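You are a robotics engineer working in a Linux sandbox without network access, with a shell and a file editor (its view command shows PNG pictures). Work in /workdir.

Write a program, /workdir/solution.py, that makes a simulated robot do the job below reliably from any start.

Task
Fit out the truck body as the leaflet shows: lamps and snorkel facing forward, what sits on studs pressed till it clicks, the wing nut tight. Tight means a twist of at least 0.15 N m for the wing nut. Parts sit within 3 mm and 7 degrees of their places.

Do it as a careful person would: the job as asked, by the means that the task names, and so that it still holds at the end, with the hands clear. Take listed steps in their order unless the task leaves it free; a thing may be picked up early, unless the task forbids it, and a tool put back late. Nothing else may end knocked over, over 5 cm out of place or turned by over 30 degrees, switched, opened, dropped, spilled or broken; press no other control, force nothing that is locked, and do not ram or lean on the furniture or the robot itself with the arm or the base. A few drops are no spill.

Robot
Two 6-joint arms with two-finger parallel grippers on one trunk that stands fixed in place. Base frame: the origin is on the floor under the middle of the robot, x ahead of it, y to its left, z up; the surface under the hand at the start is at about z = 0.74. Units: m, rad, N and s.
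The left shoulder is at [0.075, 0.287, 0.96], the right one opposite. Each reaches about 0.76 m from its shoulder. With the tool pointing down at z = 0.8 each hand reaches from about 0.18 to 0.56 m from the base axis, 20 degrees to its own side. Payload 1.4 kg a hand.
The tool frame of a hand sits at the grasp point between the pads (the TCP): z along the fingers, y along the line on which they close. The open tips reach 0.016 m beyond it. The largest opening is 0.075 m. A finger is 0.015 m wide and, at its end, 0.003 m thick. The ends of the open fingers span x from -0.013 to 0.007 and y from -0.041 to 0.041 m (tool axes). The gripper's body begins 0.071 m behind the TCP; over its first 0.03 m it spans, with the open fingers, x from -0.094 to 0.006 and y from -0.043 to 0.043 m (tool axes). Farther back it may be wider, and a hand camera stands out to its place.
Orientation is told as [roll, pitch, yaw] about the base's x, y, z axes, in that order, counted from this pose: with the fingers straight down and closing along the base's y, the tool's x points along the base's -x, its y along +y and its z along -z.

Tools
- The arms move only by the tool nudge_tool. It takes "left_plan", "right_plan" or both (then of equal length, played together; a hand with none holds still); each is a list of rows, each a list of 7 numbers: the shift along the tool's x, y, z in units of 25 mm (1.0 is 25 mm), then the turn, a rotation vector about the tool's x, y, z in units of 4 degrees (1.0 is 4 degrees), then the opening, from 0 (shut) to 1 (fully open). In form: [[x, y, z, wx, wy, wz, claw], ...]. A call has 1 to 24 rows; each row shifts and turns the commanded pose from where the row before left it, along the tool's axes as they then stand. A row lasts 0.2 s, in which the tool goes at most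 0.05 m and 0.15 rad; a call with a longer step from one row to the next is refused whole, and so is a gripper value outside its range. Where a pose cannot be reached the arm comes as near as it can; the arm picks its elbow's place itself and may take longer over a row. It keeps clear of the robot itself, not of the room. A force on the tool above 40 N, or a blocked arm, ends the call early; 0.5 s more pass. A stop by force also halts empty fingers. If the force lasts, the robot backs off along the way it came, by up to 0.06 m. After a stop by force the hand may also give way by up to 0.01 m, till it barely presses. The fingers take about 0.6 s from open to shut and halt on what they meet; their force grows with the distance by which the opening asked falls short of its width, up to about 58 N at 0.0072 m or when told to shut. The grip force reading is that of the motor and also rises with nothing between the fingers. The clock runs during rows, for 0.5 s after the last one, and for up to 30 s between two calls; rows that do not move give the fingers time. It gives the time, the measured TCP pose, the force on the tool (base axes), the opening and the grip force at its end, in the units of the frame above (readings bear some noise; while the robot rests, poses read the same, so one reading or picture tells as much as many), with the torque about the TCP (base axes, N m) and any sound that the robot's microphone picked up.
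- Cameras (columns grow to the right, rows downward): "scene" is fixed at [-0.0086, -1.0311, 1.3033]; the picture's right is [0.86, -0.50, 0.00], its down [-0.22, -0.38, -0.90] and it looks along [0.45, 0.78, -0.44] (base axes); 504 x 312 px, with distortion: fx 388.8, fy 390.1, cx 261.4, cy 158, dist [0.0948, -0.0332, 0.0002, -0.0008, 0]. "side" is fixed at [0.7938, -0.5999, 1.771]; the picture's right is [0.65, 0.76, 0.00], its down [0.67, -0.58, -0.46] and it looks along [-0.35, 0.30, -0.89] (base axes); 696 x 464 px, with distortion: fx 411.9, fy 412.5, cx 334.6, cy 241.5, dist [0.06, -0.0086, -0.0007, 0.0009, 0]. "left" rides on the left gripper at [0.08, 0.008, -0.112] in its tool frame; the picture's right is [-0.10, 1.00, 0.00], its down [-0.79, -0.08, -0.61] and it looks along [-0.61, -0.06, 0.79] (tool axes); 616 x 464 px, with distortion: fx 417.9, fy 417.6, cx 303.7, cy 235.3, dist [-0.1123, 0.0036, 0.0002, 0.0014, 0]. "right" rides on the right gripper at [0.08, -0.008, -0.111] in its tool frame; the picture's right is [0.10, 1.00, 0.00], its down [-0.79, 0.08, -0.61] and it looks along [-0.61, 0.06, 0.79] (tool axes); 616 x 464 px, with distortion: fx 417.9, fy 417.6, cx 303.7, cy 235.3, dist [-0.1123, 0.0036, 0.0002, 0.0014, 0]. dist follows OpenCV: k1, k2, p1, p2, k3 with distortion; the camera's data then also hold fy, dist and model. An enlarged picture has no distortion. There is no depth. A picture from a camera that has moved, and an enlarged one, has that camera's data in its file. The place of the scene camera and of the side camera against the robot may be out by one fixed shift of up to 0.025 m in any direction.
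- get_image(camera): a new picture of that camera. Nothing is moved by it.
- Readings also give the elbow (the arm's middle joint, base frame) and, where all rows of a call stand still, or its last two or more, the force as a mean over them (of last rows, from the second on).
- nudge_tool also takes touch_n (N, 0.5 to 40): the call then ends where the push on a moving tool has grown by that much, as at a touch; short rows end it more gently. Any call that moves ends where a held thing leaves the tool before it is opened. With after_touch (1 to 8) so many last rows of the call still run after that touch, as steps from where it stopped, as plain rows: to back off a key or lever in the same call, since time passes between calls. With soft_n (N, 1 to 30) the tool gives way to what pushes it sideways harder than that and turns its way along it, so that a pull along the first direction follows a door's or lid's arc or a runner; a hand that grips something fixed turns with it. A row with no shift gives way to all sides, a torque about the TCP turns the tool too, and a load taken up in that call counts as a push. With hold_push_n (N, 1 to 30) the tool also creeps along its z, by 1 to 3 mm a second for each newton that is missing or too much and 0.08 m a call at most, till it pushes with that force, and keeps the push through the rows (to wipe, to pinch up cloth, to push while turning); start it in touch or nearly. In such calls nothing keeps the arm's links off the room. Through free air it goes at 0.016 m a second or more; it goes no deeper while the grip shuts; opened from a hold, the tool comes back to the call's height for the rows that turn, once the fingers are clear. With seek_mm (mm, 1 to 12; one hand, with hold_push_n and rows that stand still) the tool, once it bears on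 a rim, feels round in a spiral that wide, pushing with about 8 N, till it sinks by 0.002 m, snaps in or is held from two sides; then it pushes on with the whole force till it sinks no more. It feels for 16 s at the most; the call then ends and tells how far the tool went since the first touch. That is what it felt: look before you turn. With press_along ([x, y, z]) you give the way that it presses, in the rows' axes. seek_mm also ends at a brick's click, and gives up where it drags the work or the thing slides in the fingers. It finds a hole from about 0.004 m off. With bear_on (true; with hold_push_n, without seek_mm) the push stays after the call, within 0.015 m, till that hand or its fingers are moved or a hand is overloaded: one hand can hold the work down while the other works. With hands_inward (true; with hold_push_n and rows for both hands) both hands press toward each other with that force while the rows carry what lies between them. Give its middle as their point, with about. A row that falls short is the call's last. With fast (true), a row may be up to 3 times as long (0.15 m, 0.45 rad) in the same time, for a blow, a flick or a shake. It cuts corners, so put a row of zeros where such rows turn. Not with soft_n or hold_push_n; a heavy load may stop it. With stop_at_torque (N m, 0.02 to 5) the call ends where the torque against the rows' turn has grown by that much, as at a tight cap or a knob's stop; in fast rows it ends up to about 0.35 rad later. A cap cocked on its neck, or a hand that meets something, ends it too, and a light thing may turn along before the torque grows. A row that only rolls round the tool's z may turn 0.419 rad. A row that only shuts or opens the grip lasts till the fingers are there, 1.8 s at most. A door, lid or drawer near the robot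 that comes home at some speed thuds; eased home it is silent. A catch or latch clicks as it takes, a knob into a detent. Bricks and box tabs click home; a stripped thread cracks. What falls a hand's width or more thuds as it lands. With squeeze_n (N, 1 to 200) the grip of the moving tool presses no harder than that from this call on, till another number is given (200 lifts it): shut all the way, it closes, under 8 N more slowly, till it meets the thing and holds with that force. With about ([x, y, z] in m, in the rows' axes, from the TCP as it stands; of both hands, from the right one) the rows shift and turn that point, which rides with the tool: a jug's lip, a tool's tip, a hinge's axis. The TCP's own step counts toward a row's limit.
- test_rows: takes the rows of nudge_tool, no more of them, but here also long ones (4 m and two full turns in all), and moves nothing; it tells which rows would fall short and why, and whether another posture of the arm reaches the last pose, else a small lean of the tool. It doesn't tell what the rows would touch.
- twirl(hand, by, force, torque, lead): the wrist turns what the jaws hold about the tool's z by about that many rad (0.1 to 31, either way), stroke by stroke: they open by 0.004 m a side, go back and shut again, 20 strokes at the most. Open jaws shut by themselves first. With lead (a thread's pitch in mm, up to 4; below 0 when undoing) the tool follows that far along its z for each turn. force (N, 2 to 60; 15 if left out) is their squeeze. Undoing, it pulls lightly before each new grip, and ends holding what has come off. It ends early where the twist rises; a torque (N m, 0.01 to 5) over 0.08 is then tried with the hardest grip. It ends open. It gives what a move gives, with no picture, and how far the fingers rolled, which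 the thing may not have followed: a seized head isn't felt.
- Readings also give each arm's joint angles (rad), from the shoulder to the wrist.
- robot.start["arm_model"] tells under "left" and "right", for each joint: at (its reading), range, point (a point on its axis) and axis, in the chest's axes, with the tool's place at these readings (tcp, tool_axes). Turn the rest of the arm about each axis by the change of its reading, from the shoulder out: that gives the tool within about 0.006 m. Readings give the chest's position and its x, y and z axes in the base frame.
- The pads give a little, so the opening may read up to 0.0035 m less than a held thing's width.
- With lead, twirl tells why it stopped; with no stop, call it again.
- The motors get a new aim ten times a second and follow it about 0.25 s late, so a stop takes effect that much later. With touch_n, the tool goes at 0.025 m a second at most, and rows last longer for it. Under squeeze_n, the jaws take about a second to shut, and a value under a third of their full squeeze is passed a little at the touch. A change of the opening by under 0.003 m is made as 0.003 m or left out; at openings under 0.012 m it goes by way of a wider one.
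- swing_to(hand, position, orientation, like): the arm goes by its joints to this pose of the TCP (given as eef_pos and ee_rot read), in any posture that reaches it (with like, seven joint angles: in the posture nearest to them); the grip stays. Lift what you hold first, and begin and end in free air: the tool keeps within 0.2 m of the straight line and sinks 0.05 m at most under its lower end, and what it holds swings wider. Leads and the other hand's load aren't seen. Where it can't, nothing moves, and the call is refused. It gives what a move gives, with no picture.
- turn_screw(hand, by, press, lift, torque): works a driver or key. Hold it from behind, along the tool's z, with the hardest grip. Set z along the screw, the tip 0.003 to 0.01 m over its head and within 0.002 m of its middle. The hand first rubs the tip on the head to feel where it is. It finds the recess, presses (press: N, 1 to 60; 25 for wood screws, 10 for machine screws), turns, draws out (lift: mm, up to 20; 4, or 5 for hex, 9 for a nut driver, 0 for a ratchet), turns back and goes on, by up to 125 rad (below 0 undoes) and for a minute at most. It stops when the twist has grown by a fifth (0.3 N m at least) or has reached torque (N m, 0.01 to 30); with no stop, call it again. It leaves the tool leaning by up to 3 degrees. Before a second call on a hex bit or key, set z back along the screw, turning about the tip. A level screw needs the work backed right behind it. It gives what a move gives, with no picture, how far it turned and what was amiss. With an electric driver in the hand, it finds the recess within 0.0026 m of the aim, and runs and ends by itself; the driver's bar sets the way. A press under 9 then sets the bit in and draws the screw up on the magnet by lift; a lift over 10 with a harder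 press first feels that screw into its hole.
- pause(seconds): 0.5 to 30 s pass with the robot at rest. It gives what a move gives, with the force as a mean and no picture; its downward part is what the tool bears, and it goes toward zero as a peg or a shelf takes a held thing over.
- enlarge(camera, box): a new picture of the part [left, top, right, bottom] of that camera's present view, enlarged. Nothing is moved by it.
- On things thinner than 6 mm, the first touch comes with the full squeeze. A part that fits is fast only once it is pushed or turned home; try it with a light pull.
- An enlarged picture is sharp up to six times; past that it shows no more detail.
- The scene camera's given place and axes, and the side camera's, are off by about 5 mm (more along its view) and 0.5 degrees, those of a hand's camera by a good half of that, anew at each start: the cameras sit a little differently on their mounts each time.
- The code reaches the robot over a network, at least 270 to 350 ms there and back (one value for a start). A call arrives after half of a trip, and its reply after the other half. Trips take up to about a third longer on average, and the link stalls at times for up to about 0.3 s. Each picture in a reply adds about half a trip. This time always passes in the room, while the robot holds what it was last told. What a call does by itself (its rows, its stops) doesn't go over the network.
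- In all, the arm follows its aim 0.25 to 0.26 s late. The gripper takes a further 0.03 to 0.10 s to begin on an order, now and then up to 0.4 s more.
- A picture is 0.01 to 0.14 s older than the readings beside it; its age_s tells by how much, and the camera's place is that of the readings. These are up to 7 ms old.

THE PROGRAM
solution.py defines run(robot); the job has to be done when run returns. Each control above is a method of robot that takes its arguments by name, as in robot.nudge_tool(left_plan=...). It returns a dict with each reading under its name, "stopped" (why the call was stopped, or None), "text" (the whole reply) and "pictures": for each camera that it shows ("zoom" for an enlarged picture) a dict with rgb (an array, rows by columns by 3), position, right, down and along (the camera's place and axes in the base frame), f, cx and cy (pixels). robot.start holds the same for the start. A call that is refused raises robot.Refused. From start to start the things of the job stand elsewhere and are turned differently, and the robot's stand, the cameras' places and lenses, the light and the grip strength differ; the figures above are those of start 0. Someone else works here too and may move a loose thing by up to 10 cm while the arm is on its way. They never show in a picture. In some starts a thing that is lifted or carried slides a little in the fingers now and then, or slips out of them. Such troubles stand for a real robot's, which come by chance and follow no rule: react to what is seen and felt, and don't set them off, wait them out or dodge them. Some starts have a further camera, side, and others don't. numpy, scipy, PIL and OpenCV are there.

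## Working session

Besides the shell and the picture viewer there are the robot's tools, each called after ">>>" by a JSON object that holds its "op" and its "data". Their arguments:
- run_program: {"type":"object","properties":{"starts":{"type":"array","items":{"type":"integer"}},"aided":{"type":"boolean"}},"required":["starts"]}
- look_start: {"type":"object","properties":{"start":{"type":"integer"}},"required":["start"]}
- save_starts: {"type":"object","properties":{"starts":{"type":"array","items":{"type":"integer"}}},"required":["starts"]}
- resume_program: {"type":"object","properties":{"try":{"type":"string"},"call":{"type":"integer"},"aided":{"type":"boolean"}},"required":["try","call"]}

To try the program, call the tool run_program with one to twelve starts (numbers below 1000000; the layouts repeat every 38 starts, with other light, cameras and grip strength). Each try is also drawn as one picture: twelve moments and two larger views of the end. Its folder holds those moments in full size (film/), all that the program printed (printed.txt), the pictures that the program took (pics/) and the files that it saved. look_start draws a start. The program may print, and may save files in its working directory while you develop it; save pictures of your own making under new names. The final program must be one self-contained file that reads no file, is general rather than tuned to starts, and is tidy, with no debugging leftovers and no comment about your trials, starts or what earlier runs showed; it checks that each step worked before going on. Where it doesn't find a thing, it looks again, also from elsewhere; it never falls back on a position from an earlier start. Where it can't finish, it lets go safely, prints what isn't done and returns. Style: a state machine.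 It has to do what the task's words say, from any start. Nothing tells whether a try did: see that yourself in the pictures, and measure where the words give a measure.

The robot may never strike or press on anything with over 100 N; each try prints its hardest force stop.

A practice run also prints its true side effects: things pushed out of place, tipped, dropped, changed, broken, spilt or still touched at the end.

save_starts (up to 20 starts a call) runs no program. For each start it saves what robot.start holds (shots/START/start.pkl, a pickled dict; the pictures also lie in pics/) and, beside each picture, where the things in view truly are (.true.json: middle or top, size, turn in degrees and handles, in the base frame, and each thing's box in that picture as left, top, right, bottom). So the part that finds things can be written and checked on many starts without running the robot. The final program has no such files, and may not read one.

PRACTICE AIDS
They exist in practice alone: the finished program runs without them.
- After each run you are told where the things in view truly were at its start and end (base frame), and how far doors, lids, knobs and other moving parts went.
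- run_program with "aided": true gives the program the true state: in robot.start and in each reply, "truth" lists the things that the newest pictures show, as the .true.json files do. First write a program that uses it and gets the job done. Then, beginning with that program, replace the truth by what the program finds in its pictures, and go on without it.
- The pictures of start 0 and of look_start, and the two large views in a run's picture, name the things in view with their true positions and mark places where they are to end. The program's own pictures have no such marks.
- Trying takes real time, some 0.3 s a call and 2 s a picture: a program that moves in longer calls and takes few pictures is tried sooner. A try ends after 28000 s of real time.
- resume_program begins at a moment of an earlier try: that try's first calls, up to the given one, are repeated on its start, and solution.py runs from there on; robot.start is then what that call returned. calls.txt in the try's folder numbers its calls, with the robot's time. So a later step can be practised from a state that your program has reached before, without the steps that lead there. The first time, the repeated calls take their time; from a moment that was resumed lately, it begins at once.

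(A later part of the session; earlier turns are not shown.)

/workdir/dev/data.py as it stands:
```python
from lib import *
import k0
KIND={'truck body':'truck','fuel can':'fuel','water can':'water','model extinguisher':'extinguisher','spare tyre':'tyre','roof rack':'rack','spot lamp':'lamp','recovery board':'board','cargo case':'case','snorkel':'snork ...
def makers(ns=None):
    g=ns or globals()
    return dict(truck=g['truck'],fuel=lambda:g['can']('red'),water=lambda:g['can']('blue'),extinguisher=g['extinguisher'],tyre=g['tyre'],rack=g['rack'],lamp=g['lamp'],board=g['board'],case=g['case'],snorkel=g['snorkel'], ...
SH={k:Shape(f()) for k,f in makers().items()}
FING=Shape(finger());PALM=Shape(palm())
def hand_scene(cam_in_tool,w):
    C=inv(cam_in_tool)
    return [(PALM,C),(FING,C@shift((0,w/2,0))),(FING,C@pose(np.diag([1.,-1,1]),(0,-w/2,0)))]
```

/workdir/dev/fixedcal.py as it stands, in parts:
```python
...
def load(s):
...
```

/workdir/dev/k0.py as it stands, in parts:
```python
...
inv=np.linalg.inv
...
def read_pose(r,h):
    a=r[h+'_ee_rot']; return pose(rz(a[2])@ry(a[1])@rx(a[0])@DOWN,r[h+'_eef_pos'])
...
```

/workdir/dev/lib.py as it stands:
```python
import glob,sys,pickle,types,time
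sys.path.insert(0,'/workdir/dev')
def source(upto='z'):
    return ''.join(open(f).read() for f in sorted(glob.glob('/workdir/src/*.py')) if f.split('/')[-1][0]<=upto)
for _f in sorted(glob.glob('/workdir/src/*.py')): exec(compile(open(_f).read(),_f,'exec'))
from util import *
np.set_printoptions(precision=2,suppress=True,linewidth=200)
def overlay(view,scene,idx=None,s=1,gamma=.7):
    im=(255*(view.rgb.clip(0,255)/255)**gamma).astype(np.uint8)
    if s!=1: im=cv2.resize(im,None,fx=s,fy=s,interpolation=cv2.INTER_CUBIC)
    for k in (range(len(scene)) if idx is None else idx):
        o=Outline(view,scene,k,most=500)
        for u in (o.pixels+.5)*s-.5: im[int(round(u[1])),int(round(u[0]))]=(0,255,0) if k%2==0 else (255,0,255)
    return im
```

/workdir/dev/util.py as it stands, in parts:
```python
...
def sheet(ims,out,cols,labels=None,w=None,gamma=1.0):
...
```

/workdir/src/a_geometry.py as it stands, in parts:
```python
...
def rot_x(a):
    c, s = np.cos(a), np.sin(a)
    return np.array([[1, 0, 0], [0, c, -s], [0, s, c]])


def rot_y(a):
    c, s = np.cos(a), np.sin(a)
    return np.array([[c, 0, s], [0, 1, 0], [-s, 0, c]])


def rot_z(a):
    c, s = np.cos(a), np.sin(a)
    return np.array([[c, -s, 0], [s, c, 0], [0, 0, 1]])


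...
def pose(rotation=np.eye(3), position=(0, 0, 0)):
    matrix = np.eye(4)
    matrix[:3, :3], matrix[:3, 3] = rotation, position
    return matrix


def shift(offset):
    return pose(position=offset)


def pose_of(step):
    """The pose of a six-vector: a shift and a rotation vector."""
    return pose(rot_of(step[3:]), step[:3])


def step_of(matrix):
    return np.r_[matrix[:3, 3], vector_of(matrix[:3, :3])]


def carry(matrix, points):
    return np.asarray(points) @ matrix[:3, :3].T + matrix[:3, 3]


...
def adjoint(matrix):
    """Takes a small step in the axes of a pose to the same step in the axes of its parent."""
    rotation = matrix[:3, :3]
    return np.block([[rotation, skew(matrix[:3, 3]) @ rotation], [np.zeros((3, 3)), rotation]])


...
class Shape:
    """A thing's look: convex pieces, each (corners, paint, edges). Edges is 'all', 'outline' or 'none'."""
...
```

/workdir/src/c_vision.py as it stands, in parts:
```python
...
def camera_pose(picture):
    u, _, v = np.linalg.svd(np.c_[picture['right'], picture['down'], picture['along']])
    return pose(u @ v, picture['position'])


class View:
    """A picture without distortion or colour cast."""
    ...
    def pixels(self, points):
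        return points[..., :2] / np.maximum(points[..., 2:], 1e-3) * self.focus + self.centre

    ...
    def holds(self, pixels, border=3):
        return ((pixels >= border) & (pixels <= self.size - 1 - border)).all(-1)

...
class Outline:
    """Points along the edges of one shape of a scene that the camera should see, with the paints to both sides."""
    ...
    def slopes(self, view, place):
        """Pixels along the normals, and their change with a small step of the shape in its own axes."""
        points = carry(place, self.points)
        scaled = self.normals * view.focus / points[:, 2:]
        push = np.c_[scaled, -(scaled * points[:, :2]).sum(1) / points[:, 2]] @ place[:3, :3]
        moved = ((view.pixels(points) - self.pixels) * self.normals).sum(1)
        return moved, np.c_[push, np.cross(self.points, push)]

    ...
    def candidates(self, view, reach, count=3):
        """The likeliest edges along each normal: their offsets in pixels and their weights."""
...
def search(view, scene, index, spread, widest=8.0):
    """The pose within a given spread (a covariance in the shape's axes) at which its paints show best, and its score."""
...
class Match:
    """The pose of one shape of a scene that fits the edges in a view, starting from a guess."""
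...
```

View /workdir/tmp/a.png

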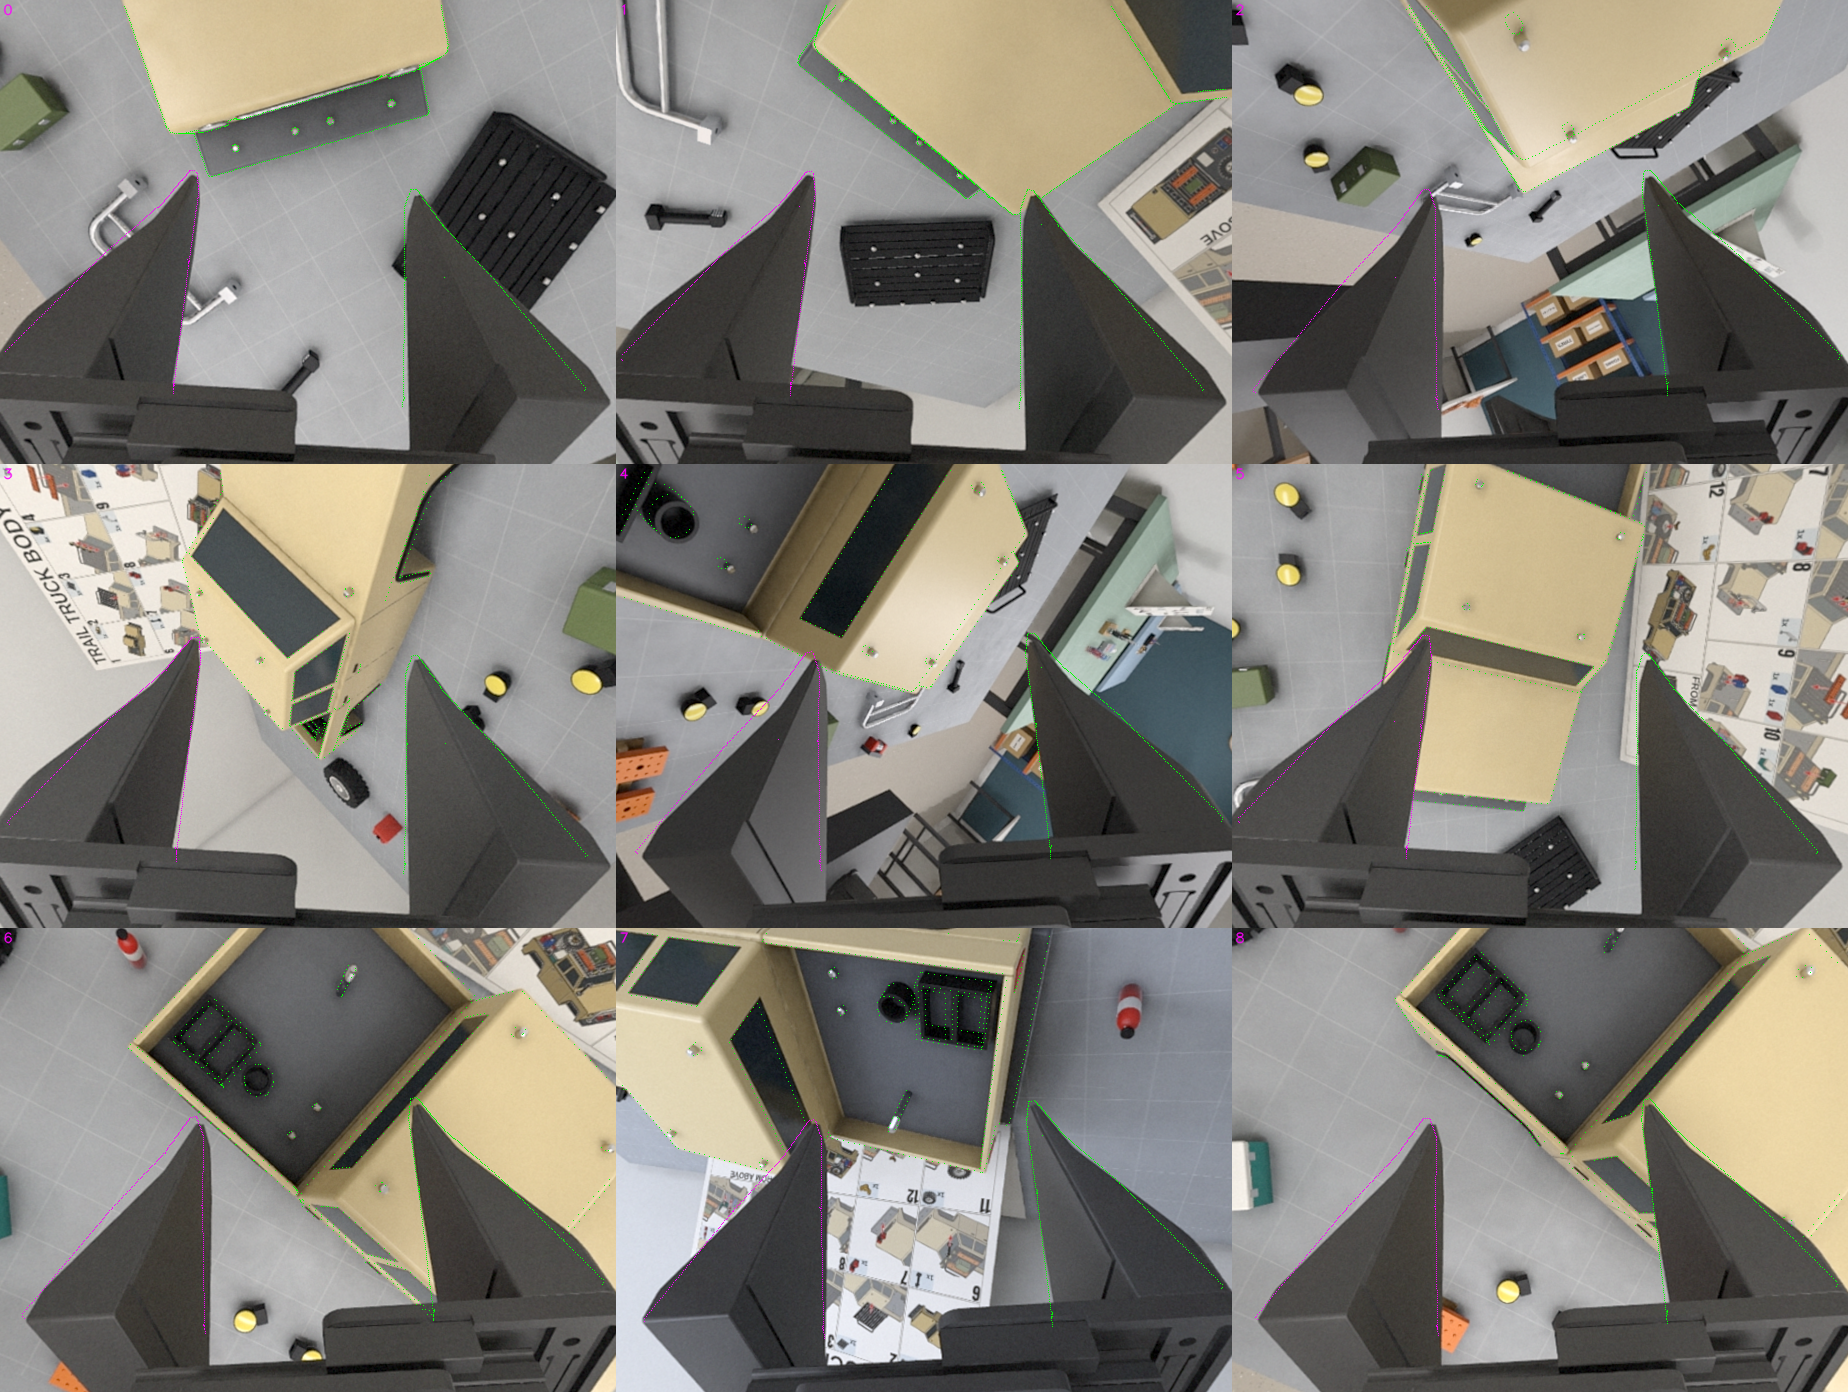

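```bash
cd /workdir && cat > dev/ba.py <<'E'
"""Bundle adjustment of the float literals in src/b_shapes.py. A session = dict(things=[dict(kind,T,prior...)], shots=[dict(C,C0,pics=[(picture,rel)],hand,w,...)])"""
from data import *
import ast,scipy.linalg
SRC='/workdir/src/b_shapes.py'
class Params:
    def __init__(s):
        s.text=open(SRC).read();s.tree=ast.parse(s.text)
        s.nodes=[(f.name,n) for f in s.tree.body if isinstance(f,ast.FunctionDef) for n in ast.walk(f) if isinstance(n,ast.Constant) and isinstance(n.value,float)]
        s.x=np.array([n.value for _,n in s.nodes]);s.x0=s.x.copy();s.build()
    def pieces(s,x):
        for (_,n),v in zip(s.nodes,x): n.value=float(v)
        ns=dict(globals());exec(compile(s.tree,'b','exec'),ns)
        m=makers(ns);m['finger']=ns['finger']
        if 'pallet' in ns: m['pallet']=ns['pallet']
        return m
    def corners(s,x): return {k:np.vstack([p[0] for p in f()])*MM for k,f in s.pieces(x).items()}
    def build(s):
        s.shapes={k:Shape(f()) for k,f in s.pieces(s.x).items()}
    def derive(s):
        c0=s.corners(s.x);s.d={k:[] for k in c0}
        for i in range(len(s.x)):
            x=s.x.copy();x[i]+=.01
            for k,c in s.corners(x).items():
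                if np.abs(c-c0[k]).max()>1e-9: s.d[k].append((i,(c-c0[k])/.01))
        s.d={k:(np.array([i for i,_ in v],int),np.stack([d for _,d in v],-1)) for k,v in s.d.items() if v}
    def save(s):
        L=s.text.split('\n')
        for (_,n),v in sorted(zip(s.nodes,s.x),key=lambda a:(a[0][1].lineno,-a[0][1].col_offset)):
            l=L[n.lineno-1];L[n.lineno-1]=l[:n.col_offset]+repr(round(float(v),1)+0.0)+l[n.end_col_offset:]
        open(SRC,'w').write('\n'.join(L))
_views={}
def getview(p,gain=None):
    v=View(p,gain);return v
def shot_scene(S,sh,rel,P):
    C=inv(sh['C']@rel);sc=[(P.shapes[t['kind']],C@t['T']) for t in S['things']]
    if sh.get('hand'):
        M=inv(S['mount'][sh['hand']]@rel);w=sh['w']
        sc+=[(PALM,M),(P.shapes['finger'],M@shift((0,w/2,0))),(P.shapes['finger'],M@pose(np.diag([1.,-1,1]),(0,-w/2,0)))]
    return sc
def visible(v,sc,k):
    m=carry(sc[k][1],sc[k][0].middle);r=sc[k][0].radius
    return m[2]>-r and (m[2]<2*r or v.holds(v.pixels(m),-r*v.focus[0]/m[2]))
def iterate(sessions,P,reach=4,sig=1.2,free=True,damp=1.0,minq=0.3,only=None):
    if free: P.derive()
    n=len(P.x);offs=[]
    for S in sessions:
        S['o']=n;n+=6*len(S['things'])+12
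    H=np.zeros((n,n));g=np.zeros(n);back=[];stat={}
    for S in sessions:
        for sh in S['shots']:
            if sh.get('skip'): continue
            Hs=np.zeros((n+6,n+6));gs=np.zeros(n+6);gain=None;sh['q']={}
            for p,rel in sh['pics']:
                v=View(p,gain);gain=v.gain;sc=shot_scene(S,sh,rel,P);nt=len(S['things'])
                for k in range(len(sc)):
                    if k==nt or not visible(v,sc,k) or (k<nt and S['things'][k].get('skip')): continue
                    kind=S['things'][k]['kind'] if k<nt else 'finger'
                    o=Outline(v,sc,k,600)
                    if len(o)<10: continue
                    shape,place=sc[k];scale=v.focus[0]/max(carry(place,shape.middle)[2],.1);noise=np.hypot(.4,.15*MM*scale)
                    off,wt=o.candidates(v,int(reach*max(1,noise/.7)))
                    like=wt*np.exp(-.5*(off/(sig*noise/.5))**2);shr=like/(like.sum(1,keepdims=True)+.08)
                    q=shr.sum(1)@o.contrast/o.contrast.sum();sh['q'][k]=q
                    r=(shr*off).sum(1)/(shr.sum(1)+1e-9);w=shr.sum(1)*o.contrast/(noise**2*max(1,4*MM*scale/o.spacing))
                    stat.setdefault(kind,[]).append((q,np.sqrt(w@r**2/(w.sum()+1e-9))/scale/MM))
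                    if q<minq: continue
                    _,J=o.slopes(v,place);cols=[];Js=[]
                    if k<nt:
                        cols+=list(range(S['o']+6*k,S['o']+6*k+6))+list(range(n,n+6));Js+=[J,-J@adjoint(inv(rel@place))]
                    else:
                        m=S['o']+6*nt+6*(sh['hand']=='right');cols+=list(range(m,m+6));A=adjoint(inv(rel@place)) if k==nt+1 else None
                        F=np.diag([1.,-1,1,1]);
                        if k==nt+1: Js+=[-J@A]
                        else: Js+=[-J@np.diag([1.,-1,1,-1,1,-1])@adjoint(inv(rel@place@F))]
                        w=w*0.1
                    if free and kind in P.d and (only is None or kind in only):
                        idx,d=P.d[kind];e=shape.ends[o.edge];dp=d[e[:,0]]*(1-o.share)[:,None,None]+d[e[:,1]]*o.share[:,None,None]
                        cols+=list(idx);Js.append(np.einsum('ni,nij->nj',J[:,:3],dp))
                    Jf=np.hstack(Js);Hs[np.ix_(cols,cols)]+=Jf.T*w@Jf;gs[cols]+=Jf.T@(w*r)
            W=np.diag(1/np.array(sh.get('sig',[.02]*3+[.08]*3))**2);Hs[n:,n:]+=W;gs[n:]+=W@step_of(inv(sh['C'])@sh['C0'])
            Ci=inv(Hs[n:,n:]);B=Hs[:n,n:].copy();H+=Hs[:n,:n]-B@Ci@B.T;g+=gs[:n]-B@Ci@gs[n:];back.append((sh,Ci,B,gs[n:].copy()));sh['cov']=Ci
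        for k,t in enumerate(S['things']):
            i=S['o']+6*k;shape=P.shapes[t['kind']];R=t['T'][:3,:3]
            def add(J,r,s_): H[i:i+6,i:i+6]+=np.outer(J,J)/s_**2;g[i:i+6]+=J*r/s_**2
            for a in range(6): add(np.eye(6)[a],0,.01 if a<3 else .1)
            if 'centre' in t:
                c=carry(t['T'],shape.middle)
                for a in range(2): add(np.r_[R[a],np.cross(shape.middle,R[a])],t['centre'][a]-c[a],.0007)
            if t.get('floor') is not None:
                z=carry(t['T'],shape.corners)[:,2];lo=shape.corners[z.argmin()]
                if t.get('up') is not None:
                    up=np.array(t['up'],float);lo=shape.middle+up*((shape.corners@up).min()-shape.middle@up);u=R@up
                    for a in range(2): add(np.r_[0,0,0,np.cross(up,R[a])],-u[a],.0005)
                add(np.r_[R[2],np.cross(lo,R[2])],t['floor']-carry(t['T'],lo)[2],.0001)
        for j,h in enumerate(('left','right')):
            m=S['o']+6*len(S['things'])+6*j;W=np.diag(1/np.array([.002]*3+[.006]*3)**2);H[m:m+6,m:m+6]+=W
            if 'mount' in S: g[m:m+6]+=W@step_of(inv(S['mount'][h])@S['mount0'][h])
    k=len(P.x);H[:k,:k]+=np.eye(k)*(1/damp**2+1/4**2);g[:k]+=(P.x0-P.x)/4**2
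    d=np.linalg.solve(H,g);P.x=P.x+d[:k];P.sd=np.sqrt(np.diag(inv(H))[:k])
    if free: P.build()
    for sh,Ci,B,gs in back: sh['C']=sh['C']@pose_of(Ci@(gs-B.T@d))
    for S in sessions:
        for k,t in enumerate(S['things']): t['T']=t['T']@pose_of(d[S['o']+6*k:][:6])
        if 'mount' in S:
            for j,h in enumerate(('left','right')): S['mount'][h]=S['mount'][h]@pose_of(d[S['o']+6*len(S['things'])+6*j:][:6])
    print(' '.join(f'{k}:{np.mean([a for a,_ in v]):.2f}/{np.median([b for _,b in v]):.2f}' for k,v in stat.items()),f'dmax {np.abs(d[:len(P.x)]).max():.2f}',flush=True)
RESTS=dict(lamp=[rot_y(-90*DEG)],snorkel=[rot_x(93*DEG),rot_x(-93*DEG)],winch=[rot_y(93*DEG)],bull_bar=[rot_y(96*DEG),np.eye(3)],nut=[rot_x(105*DEG)])
def resting(shape,R,xy,z=0.74):
    c=shape.corners@R.T;m=R@shape.middle;return pose(R,[xy[0]-m[0],xy[1]-m[1],z-c[:,2].min()])
def crops(S,P,k,n=8,size=300,mark=True,gamma=.6):
    out=[]
    for i,sh in enumerate(S['shots']):
        if sh.get('skip'): continue
        for j,(p,rel) in enumerate(sh['pics']):
            m=carry(inv(sh['C']@rel)@S['things'][k]['T'],P.shapes[S['things'][k]['kind']].middle)
            u=m[:2]/m[2]*p['f']+[p['cx'],p['cy']]
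            if m[2]>0 and 30<u[0]<p['rgb'].shape[1]-30 and 30<u[1]<p['rgb'].shape[0]-30 and sh.get('q',{}).get(k,1)>0.15: out.append((p['f']/m[2],i,j))
    best={}
    for s_,i,j in sorted(out): best[i]=(s_,i,j)
    return [crop(S,P,k,i,j,size,mark,gamma) for _,i,j in sorted(best.values())[::-1][:n]]
def crop(S,P,k,i,j,size=300,mark=True,gamma=.6,at=None,r=None):
    sh=S['shots'][i];p,rel=sh['pics'][j];v=View(p);sc=shot_scene(S,sh,rel,P);m=carry(sc[k][1],sc[k][0].middle if at is None else at);u=v.pixels(m);w=(r or sc[k][0].radius*1.1)*v.focus[0]/m[2];s_=size/2/w
    q=dict(f=v.focus[0]*s_,fy=v.focus[1]*s_,cx=(v.centre[0]-u[0])*s_+size/2+.5,cy=(v.centre[1]-u[1])*s_+size/2+.5,rgb=cv2.warpAffine(v.rgb,np.array([[s_,0,size/2-u[0]*s_],[0,s_,size/2-u[1]*s_]]),(size,size),flags=cv2.INTER_CUBIC).clip(0,255))
    return overlay(View(q,np.ones(3)),sc,[k] if mark else [],gamma=gamma)
E
cat > dev/init0.py <<'E'
from ba import *
def session(path,extra):
    D=pickle.load(open(path,'rb'));P=Params();S=dict(things=[],shots=[],mount={},path=path)
    for t in D['truth']+extra:
        kind=KIND.get(t['name'],t['name']);z=0.752 if kind=='board' else .74;up=t.get('tilt',0)<5
        R=np.eye(3) if up else RESTS[kind][0]
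        d=dict(kind=kind,T=resting(P.shapes[kind],rot_z(t.get('yaw',0)*DEG)@R,t['centre'],z),floor=z,up=Z if up else X if kind=='lamp' else None,skip=not(up and 'yaw' in t))
        if 'yaw' in t: d['centre']=t['centre']
        S['things'].append(d)
    for l in D['log']:
        C=camera_pose(l['pic']);h=l['hand'];T=k0.read_pose(l['read'],h);S['mount'][h]=inv(T)@C
        S['shots'].append(dict(C=C,C0=C,T=T,hand=h,w=l['read'][h+'_width'],read=l['read'],name=l['name'],pics=[(l['pic'],np.eye(4))]+([(l['zoom'],inv(C)@camera_pose(l['zoom']))] if l['zoom'] else [])))
    S['mount0']=dict(S['mount']);return S,P
def locate(S,P,sh):
    v=View(sh['pics'][0][0]);A=adjoint(inv(sh['C0'])@sh['T']);cov=A@np.diag([.006]*3+[.035]*3)**2@A.T;sh['C']=sh['C0'];found=[]
    sc=shot_scene(S,sh,np.eye(4),P);ks=[k for k,t in enumerate(S['things']) if not t['skip'] and visible(v,sc,k)]
    ks.sort(key=lambda k:-len(Outline(v,sc,k,5000)))
    for k in ks:
        sc=shot_scene(S,sh,np.eye(4),P);B=-adjoint(inv(sc[k][1]));own=np.diag([.001]*3+[.01]*3)**2;sp=B@cov@B.T+own
        g,s=search(v,sc,k,sp);m=Match(v,sc,k,sp,g)
        if m.quality<.4 or m.length<.04 or m.surprise>30: continue
        I=m.information;e=step_of(inv(sc[k][1])@m.place);G=np.linalg.solve(np.eye(6)+I@sp,np.eye(6));y=G@(I@e+m.pull)
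        sh['C']=sh['C']@pose_of(cov@B.T@y);cov=cov-cov@B.T@G@I@B@cov;found.append(k)
    sh['skip']=not found;sh['cov']=cov;return found
def orient(S,P,k):
    t=S['things'][k];shape=P.shapes[t['kind']];xy=carry(t['T'],shape.middle)[:2];res=[]
    shots=[]
    for sh in S['shots']:
        if sh['skip']: continue
        v=None;m=carry(inv(sh['C'])@t['T'],shape.middle);u=m[:2]/m[2]*418+[308,232]
        if m[2]>0 and 50<u[0]<570 and 40<u[1]<180: shots.append((m[2],sh))
    shots=[(sh,View(sh['pics'][0][0])) for _,sh in sorted(shots,key=lambda a:a[0])[:3]]
    for R in ([np.eye(3)] if t['up'] is Z else RESTS[t['kind']]):
        for yaw in np.arange(0,360,20)*DEG:
            t['T']=T=resting(shape,rot_z(yaw)@R,xy);A=adjoint(inv(T)@shift(carry(T,shape.middle)));sp=A@np.diag([.004,.004,.001,.02,.02,.15])**2@A.T;tot=0;first=None
            for sh,v in shots:
                sc=shot_scene(S,sh,np.eye(4),P);g,s=search(v,sc,k,sp);tot+=s
                if first is None: first=sh['C']@g
            res.append((tot,first))
    res.sort(key=lambda a:-a[0]);t['T']=res[0][1];t['skip']=False;print(t['kind'],len(shots),[round(r[0],2) for r in res[:5]])
if __name__=='__main__':
    S,P=session('/workdir/survey0.pkl',[dict(name='cooler',centre=[.352,.195]),dict(name='nut',centre=[.364,.272],tilt=90)])
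    print([len(locate(S,P,sh)) for sh in S['shots']])
    for k,t in enumerate(S['things']):
        if t['skip']: orient(S,P,k)
    print([len(locate(S,P,sh)) for sh in S['shots']])
    for it in range(3): iterate([S],P,6,2,False)
    pickle.dump(S,open('/workdir/S0.pkl','wb'))
E
cd dev && time python init0.py
```

```text
[3, 3, 3, 2, 3, 1, 3, 2, 3, 4, 2, 6, 5, 1, 3, 3, 5, 3, 2, 3, 2, 3, 3, 3, 2, 4, 3, 3, 2, 5, 3, 4, 4, 2, 2, 2, 2, 3, 4, 3, 4, 2, 2, 3, 1, 1, 2, 1, 2, 2, 3, 3, 3, 3, 2, 3, 4, 3, 4, 3, 4, 2, 2, 0, 1, 1, 1, 2, 2, 0, 3, 1, 2, 1, 3, 3, 1, 3, 2, 3, 6, 2]
lamp 3 [np.float64(1.1), np.float64(1.08), np.float64(0.94), np.float64(0.92), np.float64(0.85)]
lamp 3 [np.float64(1.28), np.float64(1.27), np.float64(1.21), np.float64(1.19), np.float64(0.95)]
lamp 1 [np.float64(0.36), np.float64(0.26), np.float64(0.24), np.float64(0.21), np.float64(0.2)]
lamp 3 [np.float64(1.33), np.float64(1.31), np.float64(1.18), np.float64(1.07), np.float64(0.98)]
snorkel 3 [np.float64(1.74), np.float64(1.7), np.float64(1.64), np.float64(1.47), np.float64(1.47)]
winch 3 [np.float64(1.26), np.float64(1.19), np.float64(1.14), np.float64(1.04), np.float64(0.98)]
bull_bar 3 [np.float64(0.17), np.float64(0.16), np.float64(0.15), np.float64(0.15), np.float64(0.14)]
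cooler 3 [np.float64(0.8), np.float64(0.76), np.float64(0.75), np.float64(0.74), np.float64(0.74)]
nut 3 [np.float64(0.94), np.float64(0.9), np.float64(0.89), np.float64(0.86), np.float64(0.85)]
[6, 5, 4, 4, 5, 4, 7, 2, 8, 7, 4, 10, 9, 1, 6, 5, 8, 4, 3, 6, 2, 3, 3, 4, 4, 10, 3, 5, 2, 6, 3, 4, 5, 2, 3, 2, 5, 3, 4, 3, 4, 3, 2, 3, 1, 2, 2, 1, 2, 2, 5, 6, 8, 5, 3, 6, 9, 5, 7, 6, 6, 5, 4, 1, 2, 2, 2, 1, 4, 1, 2, 1, 3, 3, 4, 3, 1, 5, 3, 5, 7, 2]
truck:0.70/0.90 rack:0.74/1.07 case:0.75/0.77 snorkel:0.72/0.99 winch:0.54/1.05 bull_bar:0.80/0.83 finger:0.63/0.63 lamp:0.67/0.86 board:0.75/0.64 fuel:0.66/0.94 tyre:0.78/1.01 water:0.73/0.83 cooler:0.47/0.93 nut:0.49/1.02 extinguisher:0.67/0.90 dmax 0.00
truck:0.73/0.76 rack:0.76/1.01 case:0.77/0.59 snorkel:0.74/1.01 winch:0.56/0.91 bull_bar:0.81/0.84 finger:0.69/0.54 lamp:0.69/0.64 board:0.78/0.50 fuel:0.71/0.77 tyre:0.79/0.95 water:0.77/0.60 cooler:0.47/0.86 nut:0.49/0.96 extinguisher:0.70/0.78 dmax 0.00
truck:0.74/0.71 rack:0.77/1.01 case:0.78/0.49 snorkel:0.75/0.99 winch:0.57/0.89 bull_bar:0.82/0.80 finger:0.72/0.49 lamp:0.70/0.65 board:0.78/0.44 fuel:0.72/0.66 tyre:0.81/0.92 water:0.76/0.52 cooler:0.47/0.93 nut:0.50/0.95 extinguisher:0.71/0.71 dmax 0.00
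real	1m13.108s
user	1m41.296s
sys	0m1.845s
```

```bash
cd /workdir/dev && export OMP_NUM_THREADS=1 OPENBLAS_NUM_THREADS=1 && cat > run_ba.py <<'E'
from ba import *
names=sys.argv[1].split(',');SS=[pickle.load(open(f'/workdir/{n}.pkl','rb')) for n in names];P=Params()
for a in sys.argv[2:]:
    r,s=a.split('/');iterate(SS,P,int(r),float(s),damp=2.0)
P.save()
for n,S in zip(names,SS): pickle.dump(S,open(f'/workdir/{n}.pkl','wb'))
print([(f,n.lineno,round(a,1),round(b,1)) for (f,n),a,b in zip(P.nodes,P.x0.tolist(),P.x.tolist()) if abs(a-b)>1])
E
cat > show.py <<'E'
from ba import *
S=pickle.load(open(f'/workdir/{sys.argv[1]}.pkl','rb'));P=Params();n=int(sys.argv[2]);size=int(sys.argv[3]);ims=[];lab=[]
for a in sys.argv[4:]:
    k=int(a) if a.isdigit() else [t['kind'] for t in S['things']].index(a);c=crops(S,P,k,n,size);ims+=c;lab+=[a]*len(c)
sheet(ims,'/workdir/tmp/a.png',2000//size,lab)
E
cp ../src/b_shapes.py ../tmp/b_shapes_v0.py; time python run_ba.py S0 6/2 6/2 5/1.5 4/1.2 && python show.py S0 5 400 rack tyre winch snorkel
```

```text
truck:0.75/0.68 rack:0.77/1.01 case:0.78/0.51 snorkel:0.75/0.91 winch:0.57/0.87 bull_bar:0.82/0.81 finger:0.74/0.48 lamp:0.71/0.64 board:0.79/0.42 fuel:0.72/0.58 tyre:0.81/0.91 water:0.77/0.47 cooler:0.48/0.92 nut:0.50/0.93 extinguisher:0.72/0.68 dmax 3.16
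truck:0.78/0.54 rack:0.80/0.85 case:0.79/0.40 snorkel:0.77/0.77 winch:0.59/0.81 bull_bar:0.83/0.82 finger:0.80/0.43 lamp:0.72/0.52 board:0.80/0.35 fuel:0.74/0.45 tyre:0.83/0.75 water:0.78/0.35 cooler:0.49/0.82 nut:0.50/0.98 extinguisher:0.72/0.46 dmax 1.92
truck:0.75/0.44 rack:0.78/0.78 case:0.77/0.33 snorkel:0.75/0.61 winch:0.56/0.75 bull_bar:0.78/0.75 finger:0.81/0.37 lamp:0.70/0.40 board:0.78/0.31 fuel:0.72/0.38 tyre:0.81/0.67 water:0.77/0.32 cooler:0.43/0.78 nut:0.44/0.80 extinguisher:0.70/0.43 dmax 1.82
truck:0.74/0.39 rack:0.76/0.71 case:0.76/0.33 snorkel:0.73/0.50 winch:0.54/0.64 bull_bar:0.74/0.71 finger:0.80/0.33 lamp:0.69/0.34 board:0.77/0.25 fuel:0.70/0.36 tyre:0.79/0.58 water:0.75/0.30 cooler:0.38/0.68 nut:0.38/0.74 extinguisher:0.69/0.42 dmax 1.75
[('truck_cab', 22, 80.0, 76.5), ('truck_cab', 22, 86.0, 88.8), ('truck_cab', 23, 146.0, 148.5), ('truck_cab', 28, 93.0, 95.0), ('truck_cab', 22, 82.0, 83.3), ('truck_cab', 23, 76.0, 77.7), ('truck_cab', 32, 24.5, 23.2), ('truck_cab', 25, 5.0, 2.8), ('truck_cab', 26, 75.0, 73.6), ('truck_cab', 26, 80.4, 82.7), ('truck_cab', 26, 47.5, 45.9), ('truck_cab', 26, 139.0, 140.6), ('truck_cab', 26, 65.5, 66.6), ('truck_cab', 26, 108.8, 105.2), ('truck_cab', 29, 64.0, 62.3), ('truck_cab', 32, 59.5, 60.8), ('truck_cab', 26, 81.0, 82.2), ('truck_cab', 26, 77.5, 79.6), ('truck_cab', 29, 70.0, 73.6), ('truck_cab', 29, 67.0, 69.1), ('truck_front', 46, 227.0, 225.9), ('truck_front', 38, 208.0, 205.0), ('truck_front', 38, 34.0, 35.5), ('truck_front', 45, 97.0, 96.0), ('truck_front', 51, 140.0, 138.2), ('truck_front', 39, 6.0, 1.6), ('truck_front', 45, 78.5, 79.7), ('truck_front', 44, 209.0, 206.6), ('truck_front', 43, 243.0, 241.5), ('truck_front', 43, 20.0, 21.4), ('truck_front', 48, 210.5, 207.6), ('truck_front', 48, 66.0, 68.2),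 ('truck_front', 50, 69.0, 72.5), ('truck_front', 50, 72.0, 75.1), ('truck_front', 52, 41.0, 39.5), ('truck_bed', 60, 4.0, 5.0), ('truck_bed', 71, 76.0, 77.3), ('truck_bed', 71, 194.0, 195.9), ('truck_bed', 71, 51.0, 52.1), ('truck_bed', 62, 1.0, 2.3), ('truck_bed', 64, 3.0, 4.3), ('truck_bed', 64, 90.0, 91.3), ('truck_bed', 67, 58.0, 56.8), ('truck_bed', 67, 79.0, 77.3), ('truck_bed', 64, 243.0, 244.0), ('truck_bed', 64, 90.0, 88.4), ('truck_bed', 76, 155.5, 157.7), ('rack', 84, 68.5, 67.0), ('rack', 84, 80.0, 77.8), ('rack', 84, 8.0, 12.0), ('rack', 87, 52.0, 50.3), ('rack', 89, 44.0, 46.0), ('rack', 89, 12.0, 10.5), ('board', 103, 30.0, 29.0), ('case', 107, 28.5, 31.5), ('case', 108, 2.5, -0.3), ('case', 108, 2.5, 6.1), ('case', 107, 28.5, 24.9), ('snorkel', 113, 7.0, 4.7), ('snorkel', 113, 8.0, 9.8), ('snorkel', 113, 8.0, 9.5), ('snorkel', 113, 7.0, 5.0), ('snorkel', 113, 7.0, 5.7), ('snorkel', 113, 2.0, 0.7), ('snorkel', 113, 7.0, 5.8), ('bull_bar', 128, 11.0, 13.6), ('bull_bar', 128, 11.0, 9.0), ('can', 132, 14.0, 12.7), ('cooler', 138, 22.0, 23.5), ('cooler', 139, 1.5, -0.9), ('extinguisher', 146, 15.0, 16.4), ('extinguisher', 147, 47.0, 45.7), ('extinguisher', 145, 37.5, 36.1), ('tyre', 153, 23.0, 25.1), ('tyre', 152, 42.0, 44.6), ('tyre', 152, 6.0, 3.4), ('tyre', 152, 27.0, 31.9), ('tyre', 152, 42.0, 45.1), ('wing_nut', 158, 14.0, 16.6), ('wing_nut', 158, 9.0, 11.6), ('wing_nut', 158, 20.0, 18.8), ('wing_nut', 158, 14.0, 12.4), ('wing_nut', 158, 10.0, 6.3), ('wing_nut', 158, 11.0, 8.2), ('finger', 166, 19.0, 22.7), ('finger', 166, 3.0, 5.2), ('finger', 167, 2.2, 3.2), ('finger', 168, 14.0, 15.8), ('finger', 168, 22.0, 25.0), ('finger', 168, 10.0, 8.3), ('finger', 168, 30.0, 31.3), ('finger', 168, 45.0, 41.0), ('finger', 168, 36.0, 34.7), ('finger', 168, 92.0, 88.1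)]
real	1m0.186s
user	1m0.660s
sys	0m0.675s
```

View /workdir/tmp/a.png

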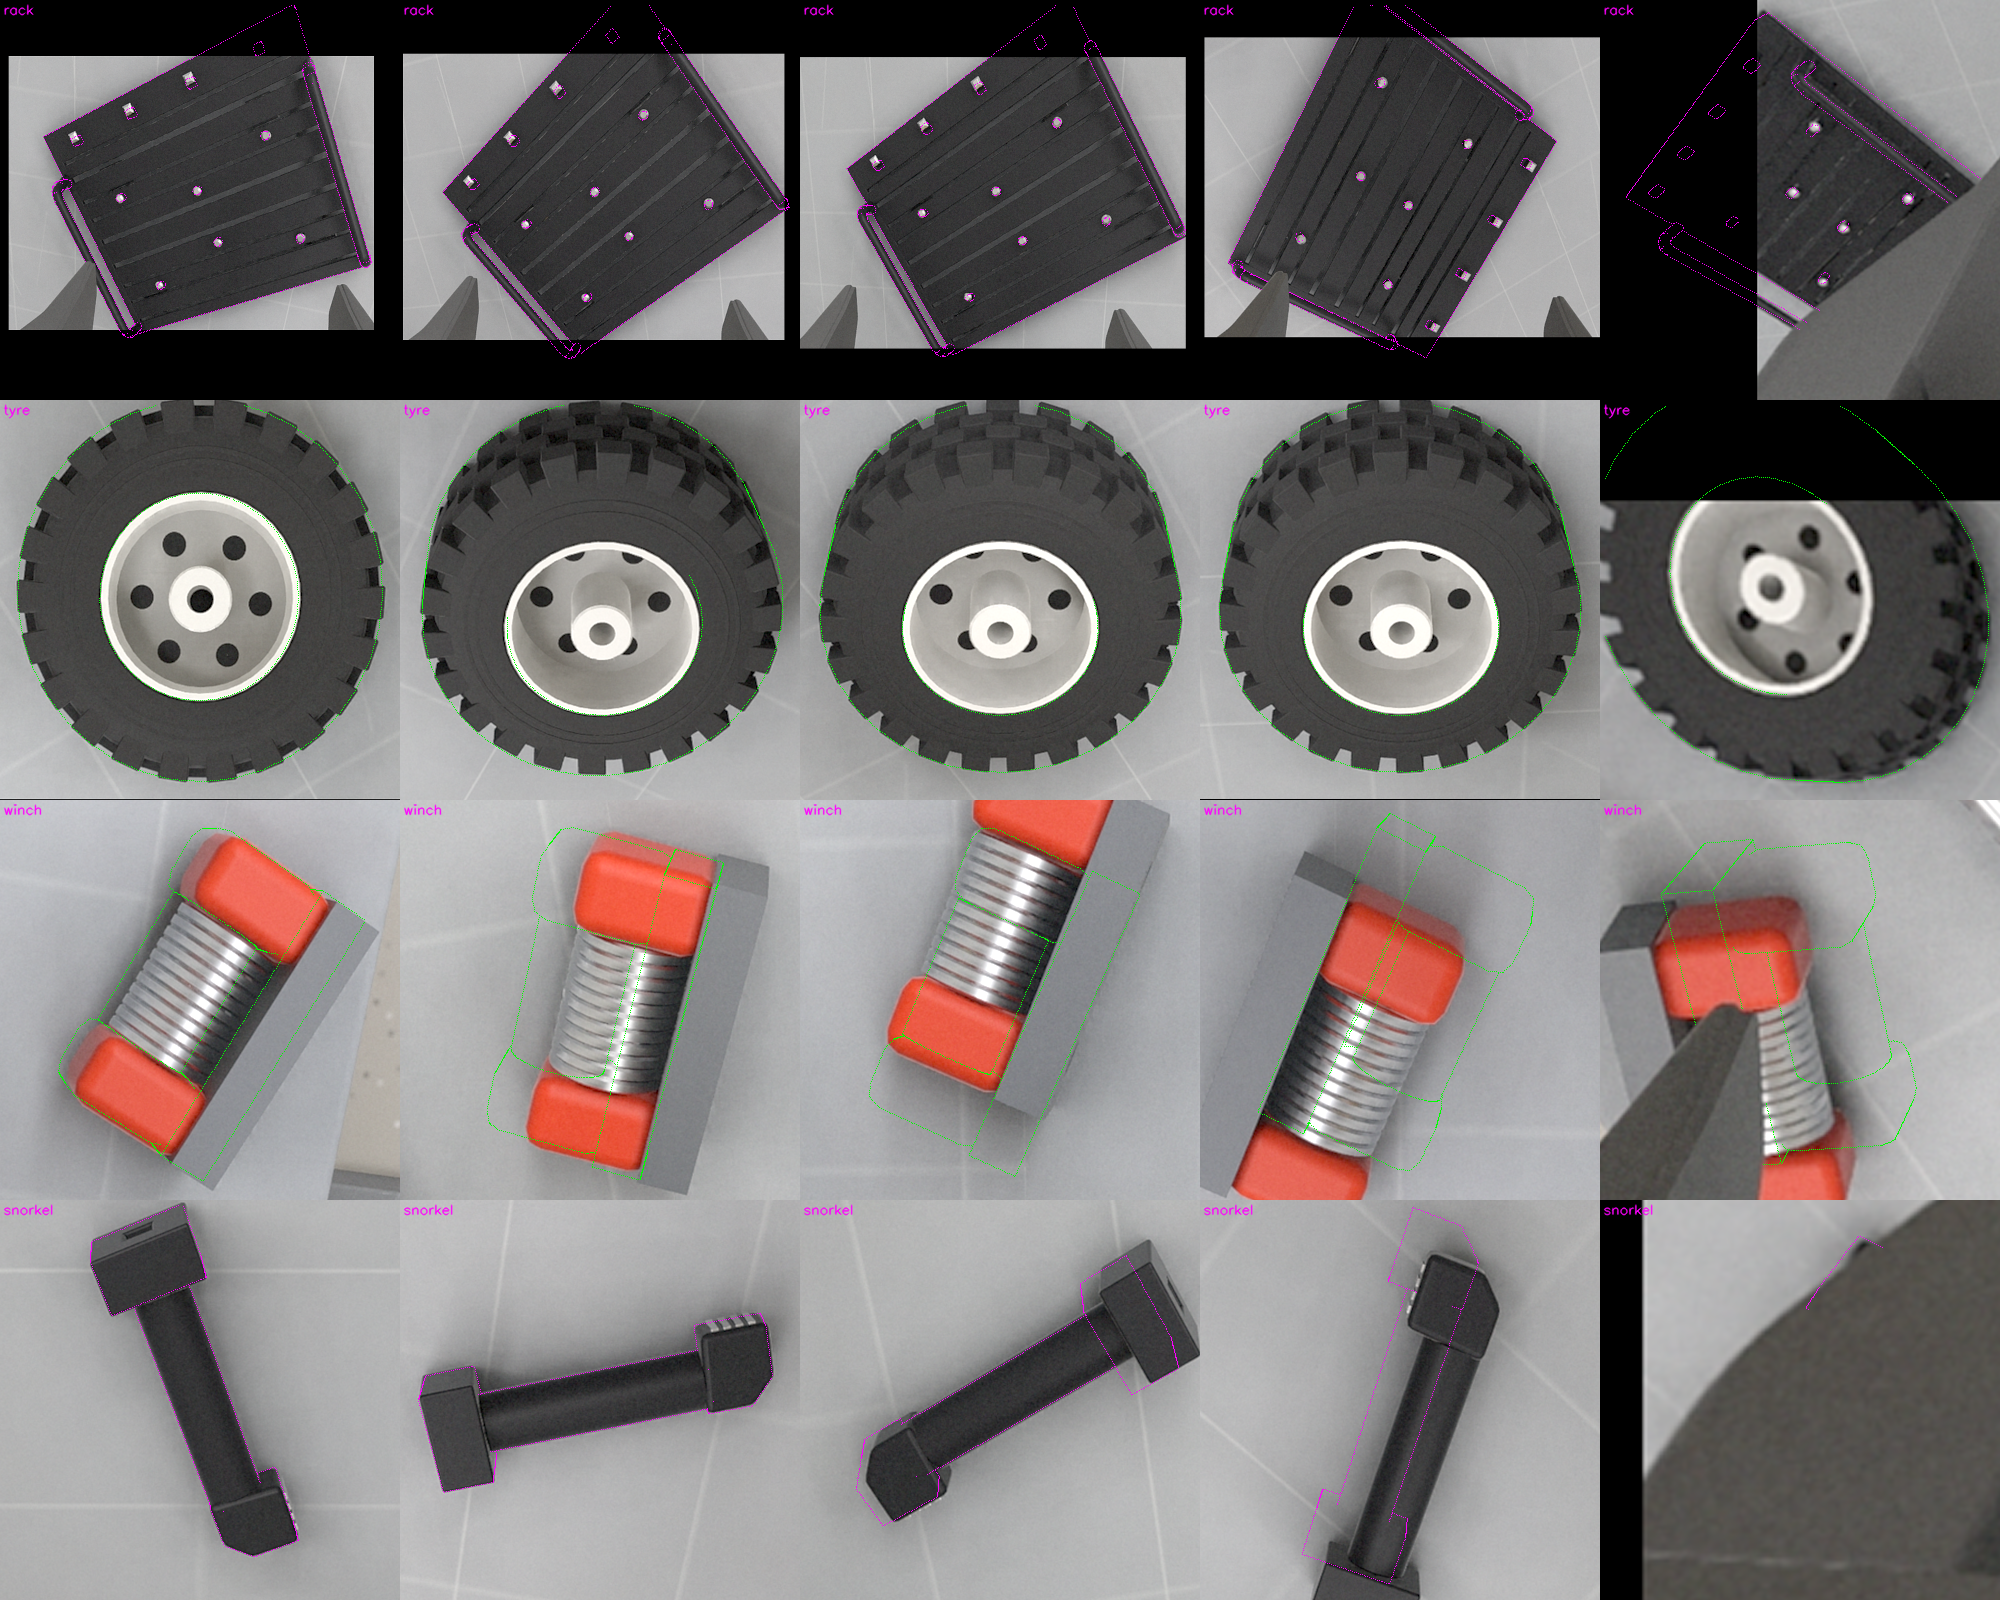

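```bash
cd /workdir/dev && export OMP_NUM_THREADS=1 OPENBLAS_NUM_THREADS=1 && cat > /tmp/v.py <<'E'
import sys;sys.path.insert(0,'/workdir/dev')
from ba import *
S=pickle.load(open('/workdir/S0.pkl','rb'))
xs=np.arange(.1,.9,.001);ys=np.arange(-.8,.55,.001);G=np.stack([*np.meshgrid(xs,ys,indexing='ij'),np.full((len(xs),len(ys)),.74)],-1)
ims=[]
for i in (0,30,58,62,74,34):
    sh=S['shots'][i];v=View(sh['pics'][0][0]);g=np.log(v.soft.sum(-1)+10);r=(g-cv2.medianBlur(cv2.GaussianBlur(g,(0,0),2),5))
    Pc=carry(inv(sh['C']),G);u=v.pixels(Pc).astype(np.float32);im=cv2.remap(r,u,None,cv2.INTER_LINEAR)*(Pc[...,2]>0)
    ims.append(np.repeat((128+im*2000).clip(0,255).astype(np.uint8)[::-1,::-1,None],3,2))
sheet(ims,'/workdir/tmp/a.png',2,w=1000)
E
python /tmp/v.py
```

```text
(no output)
```

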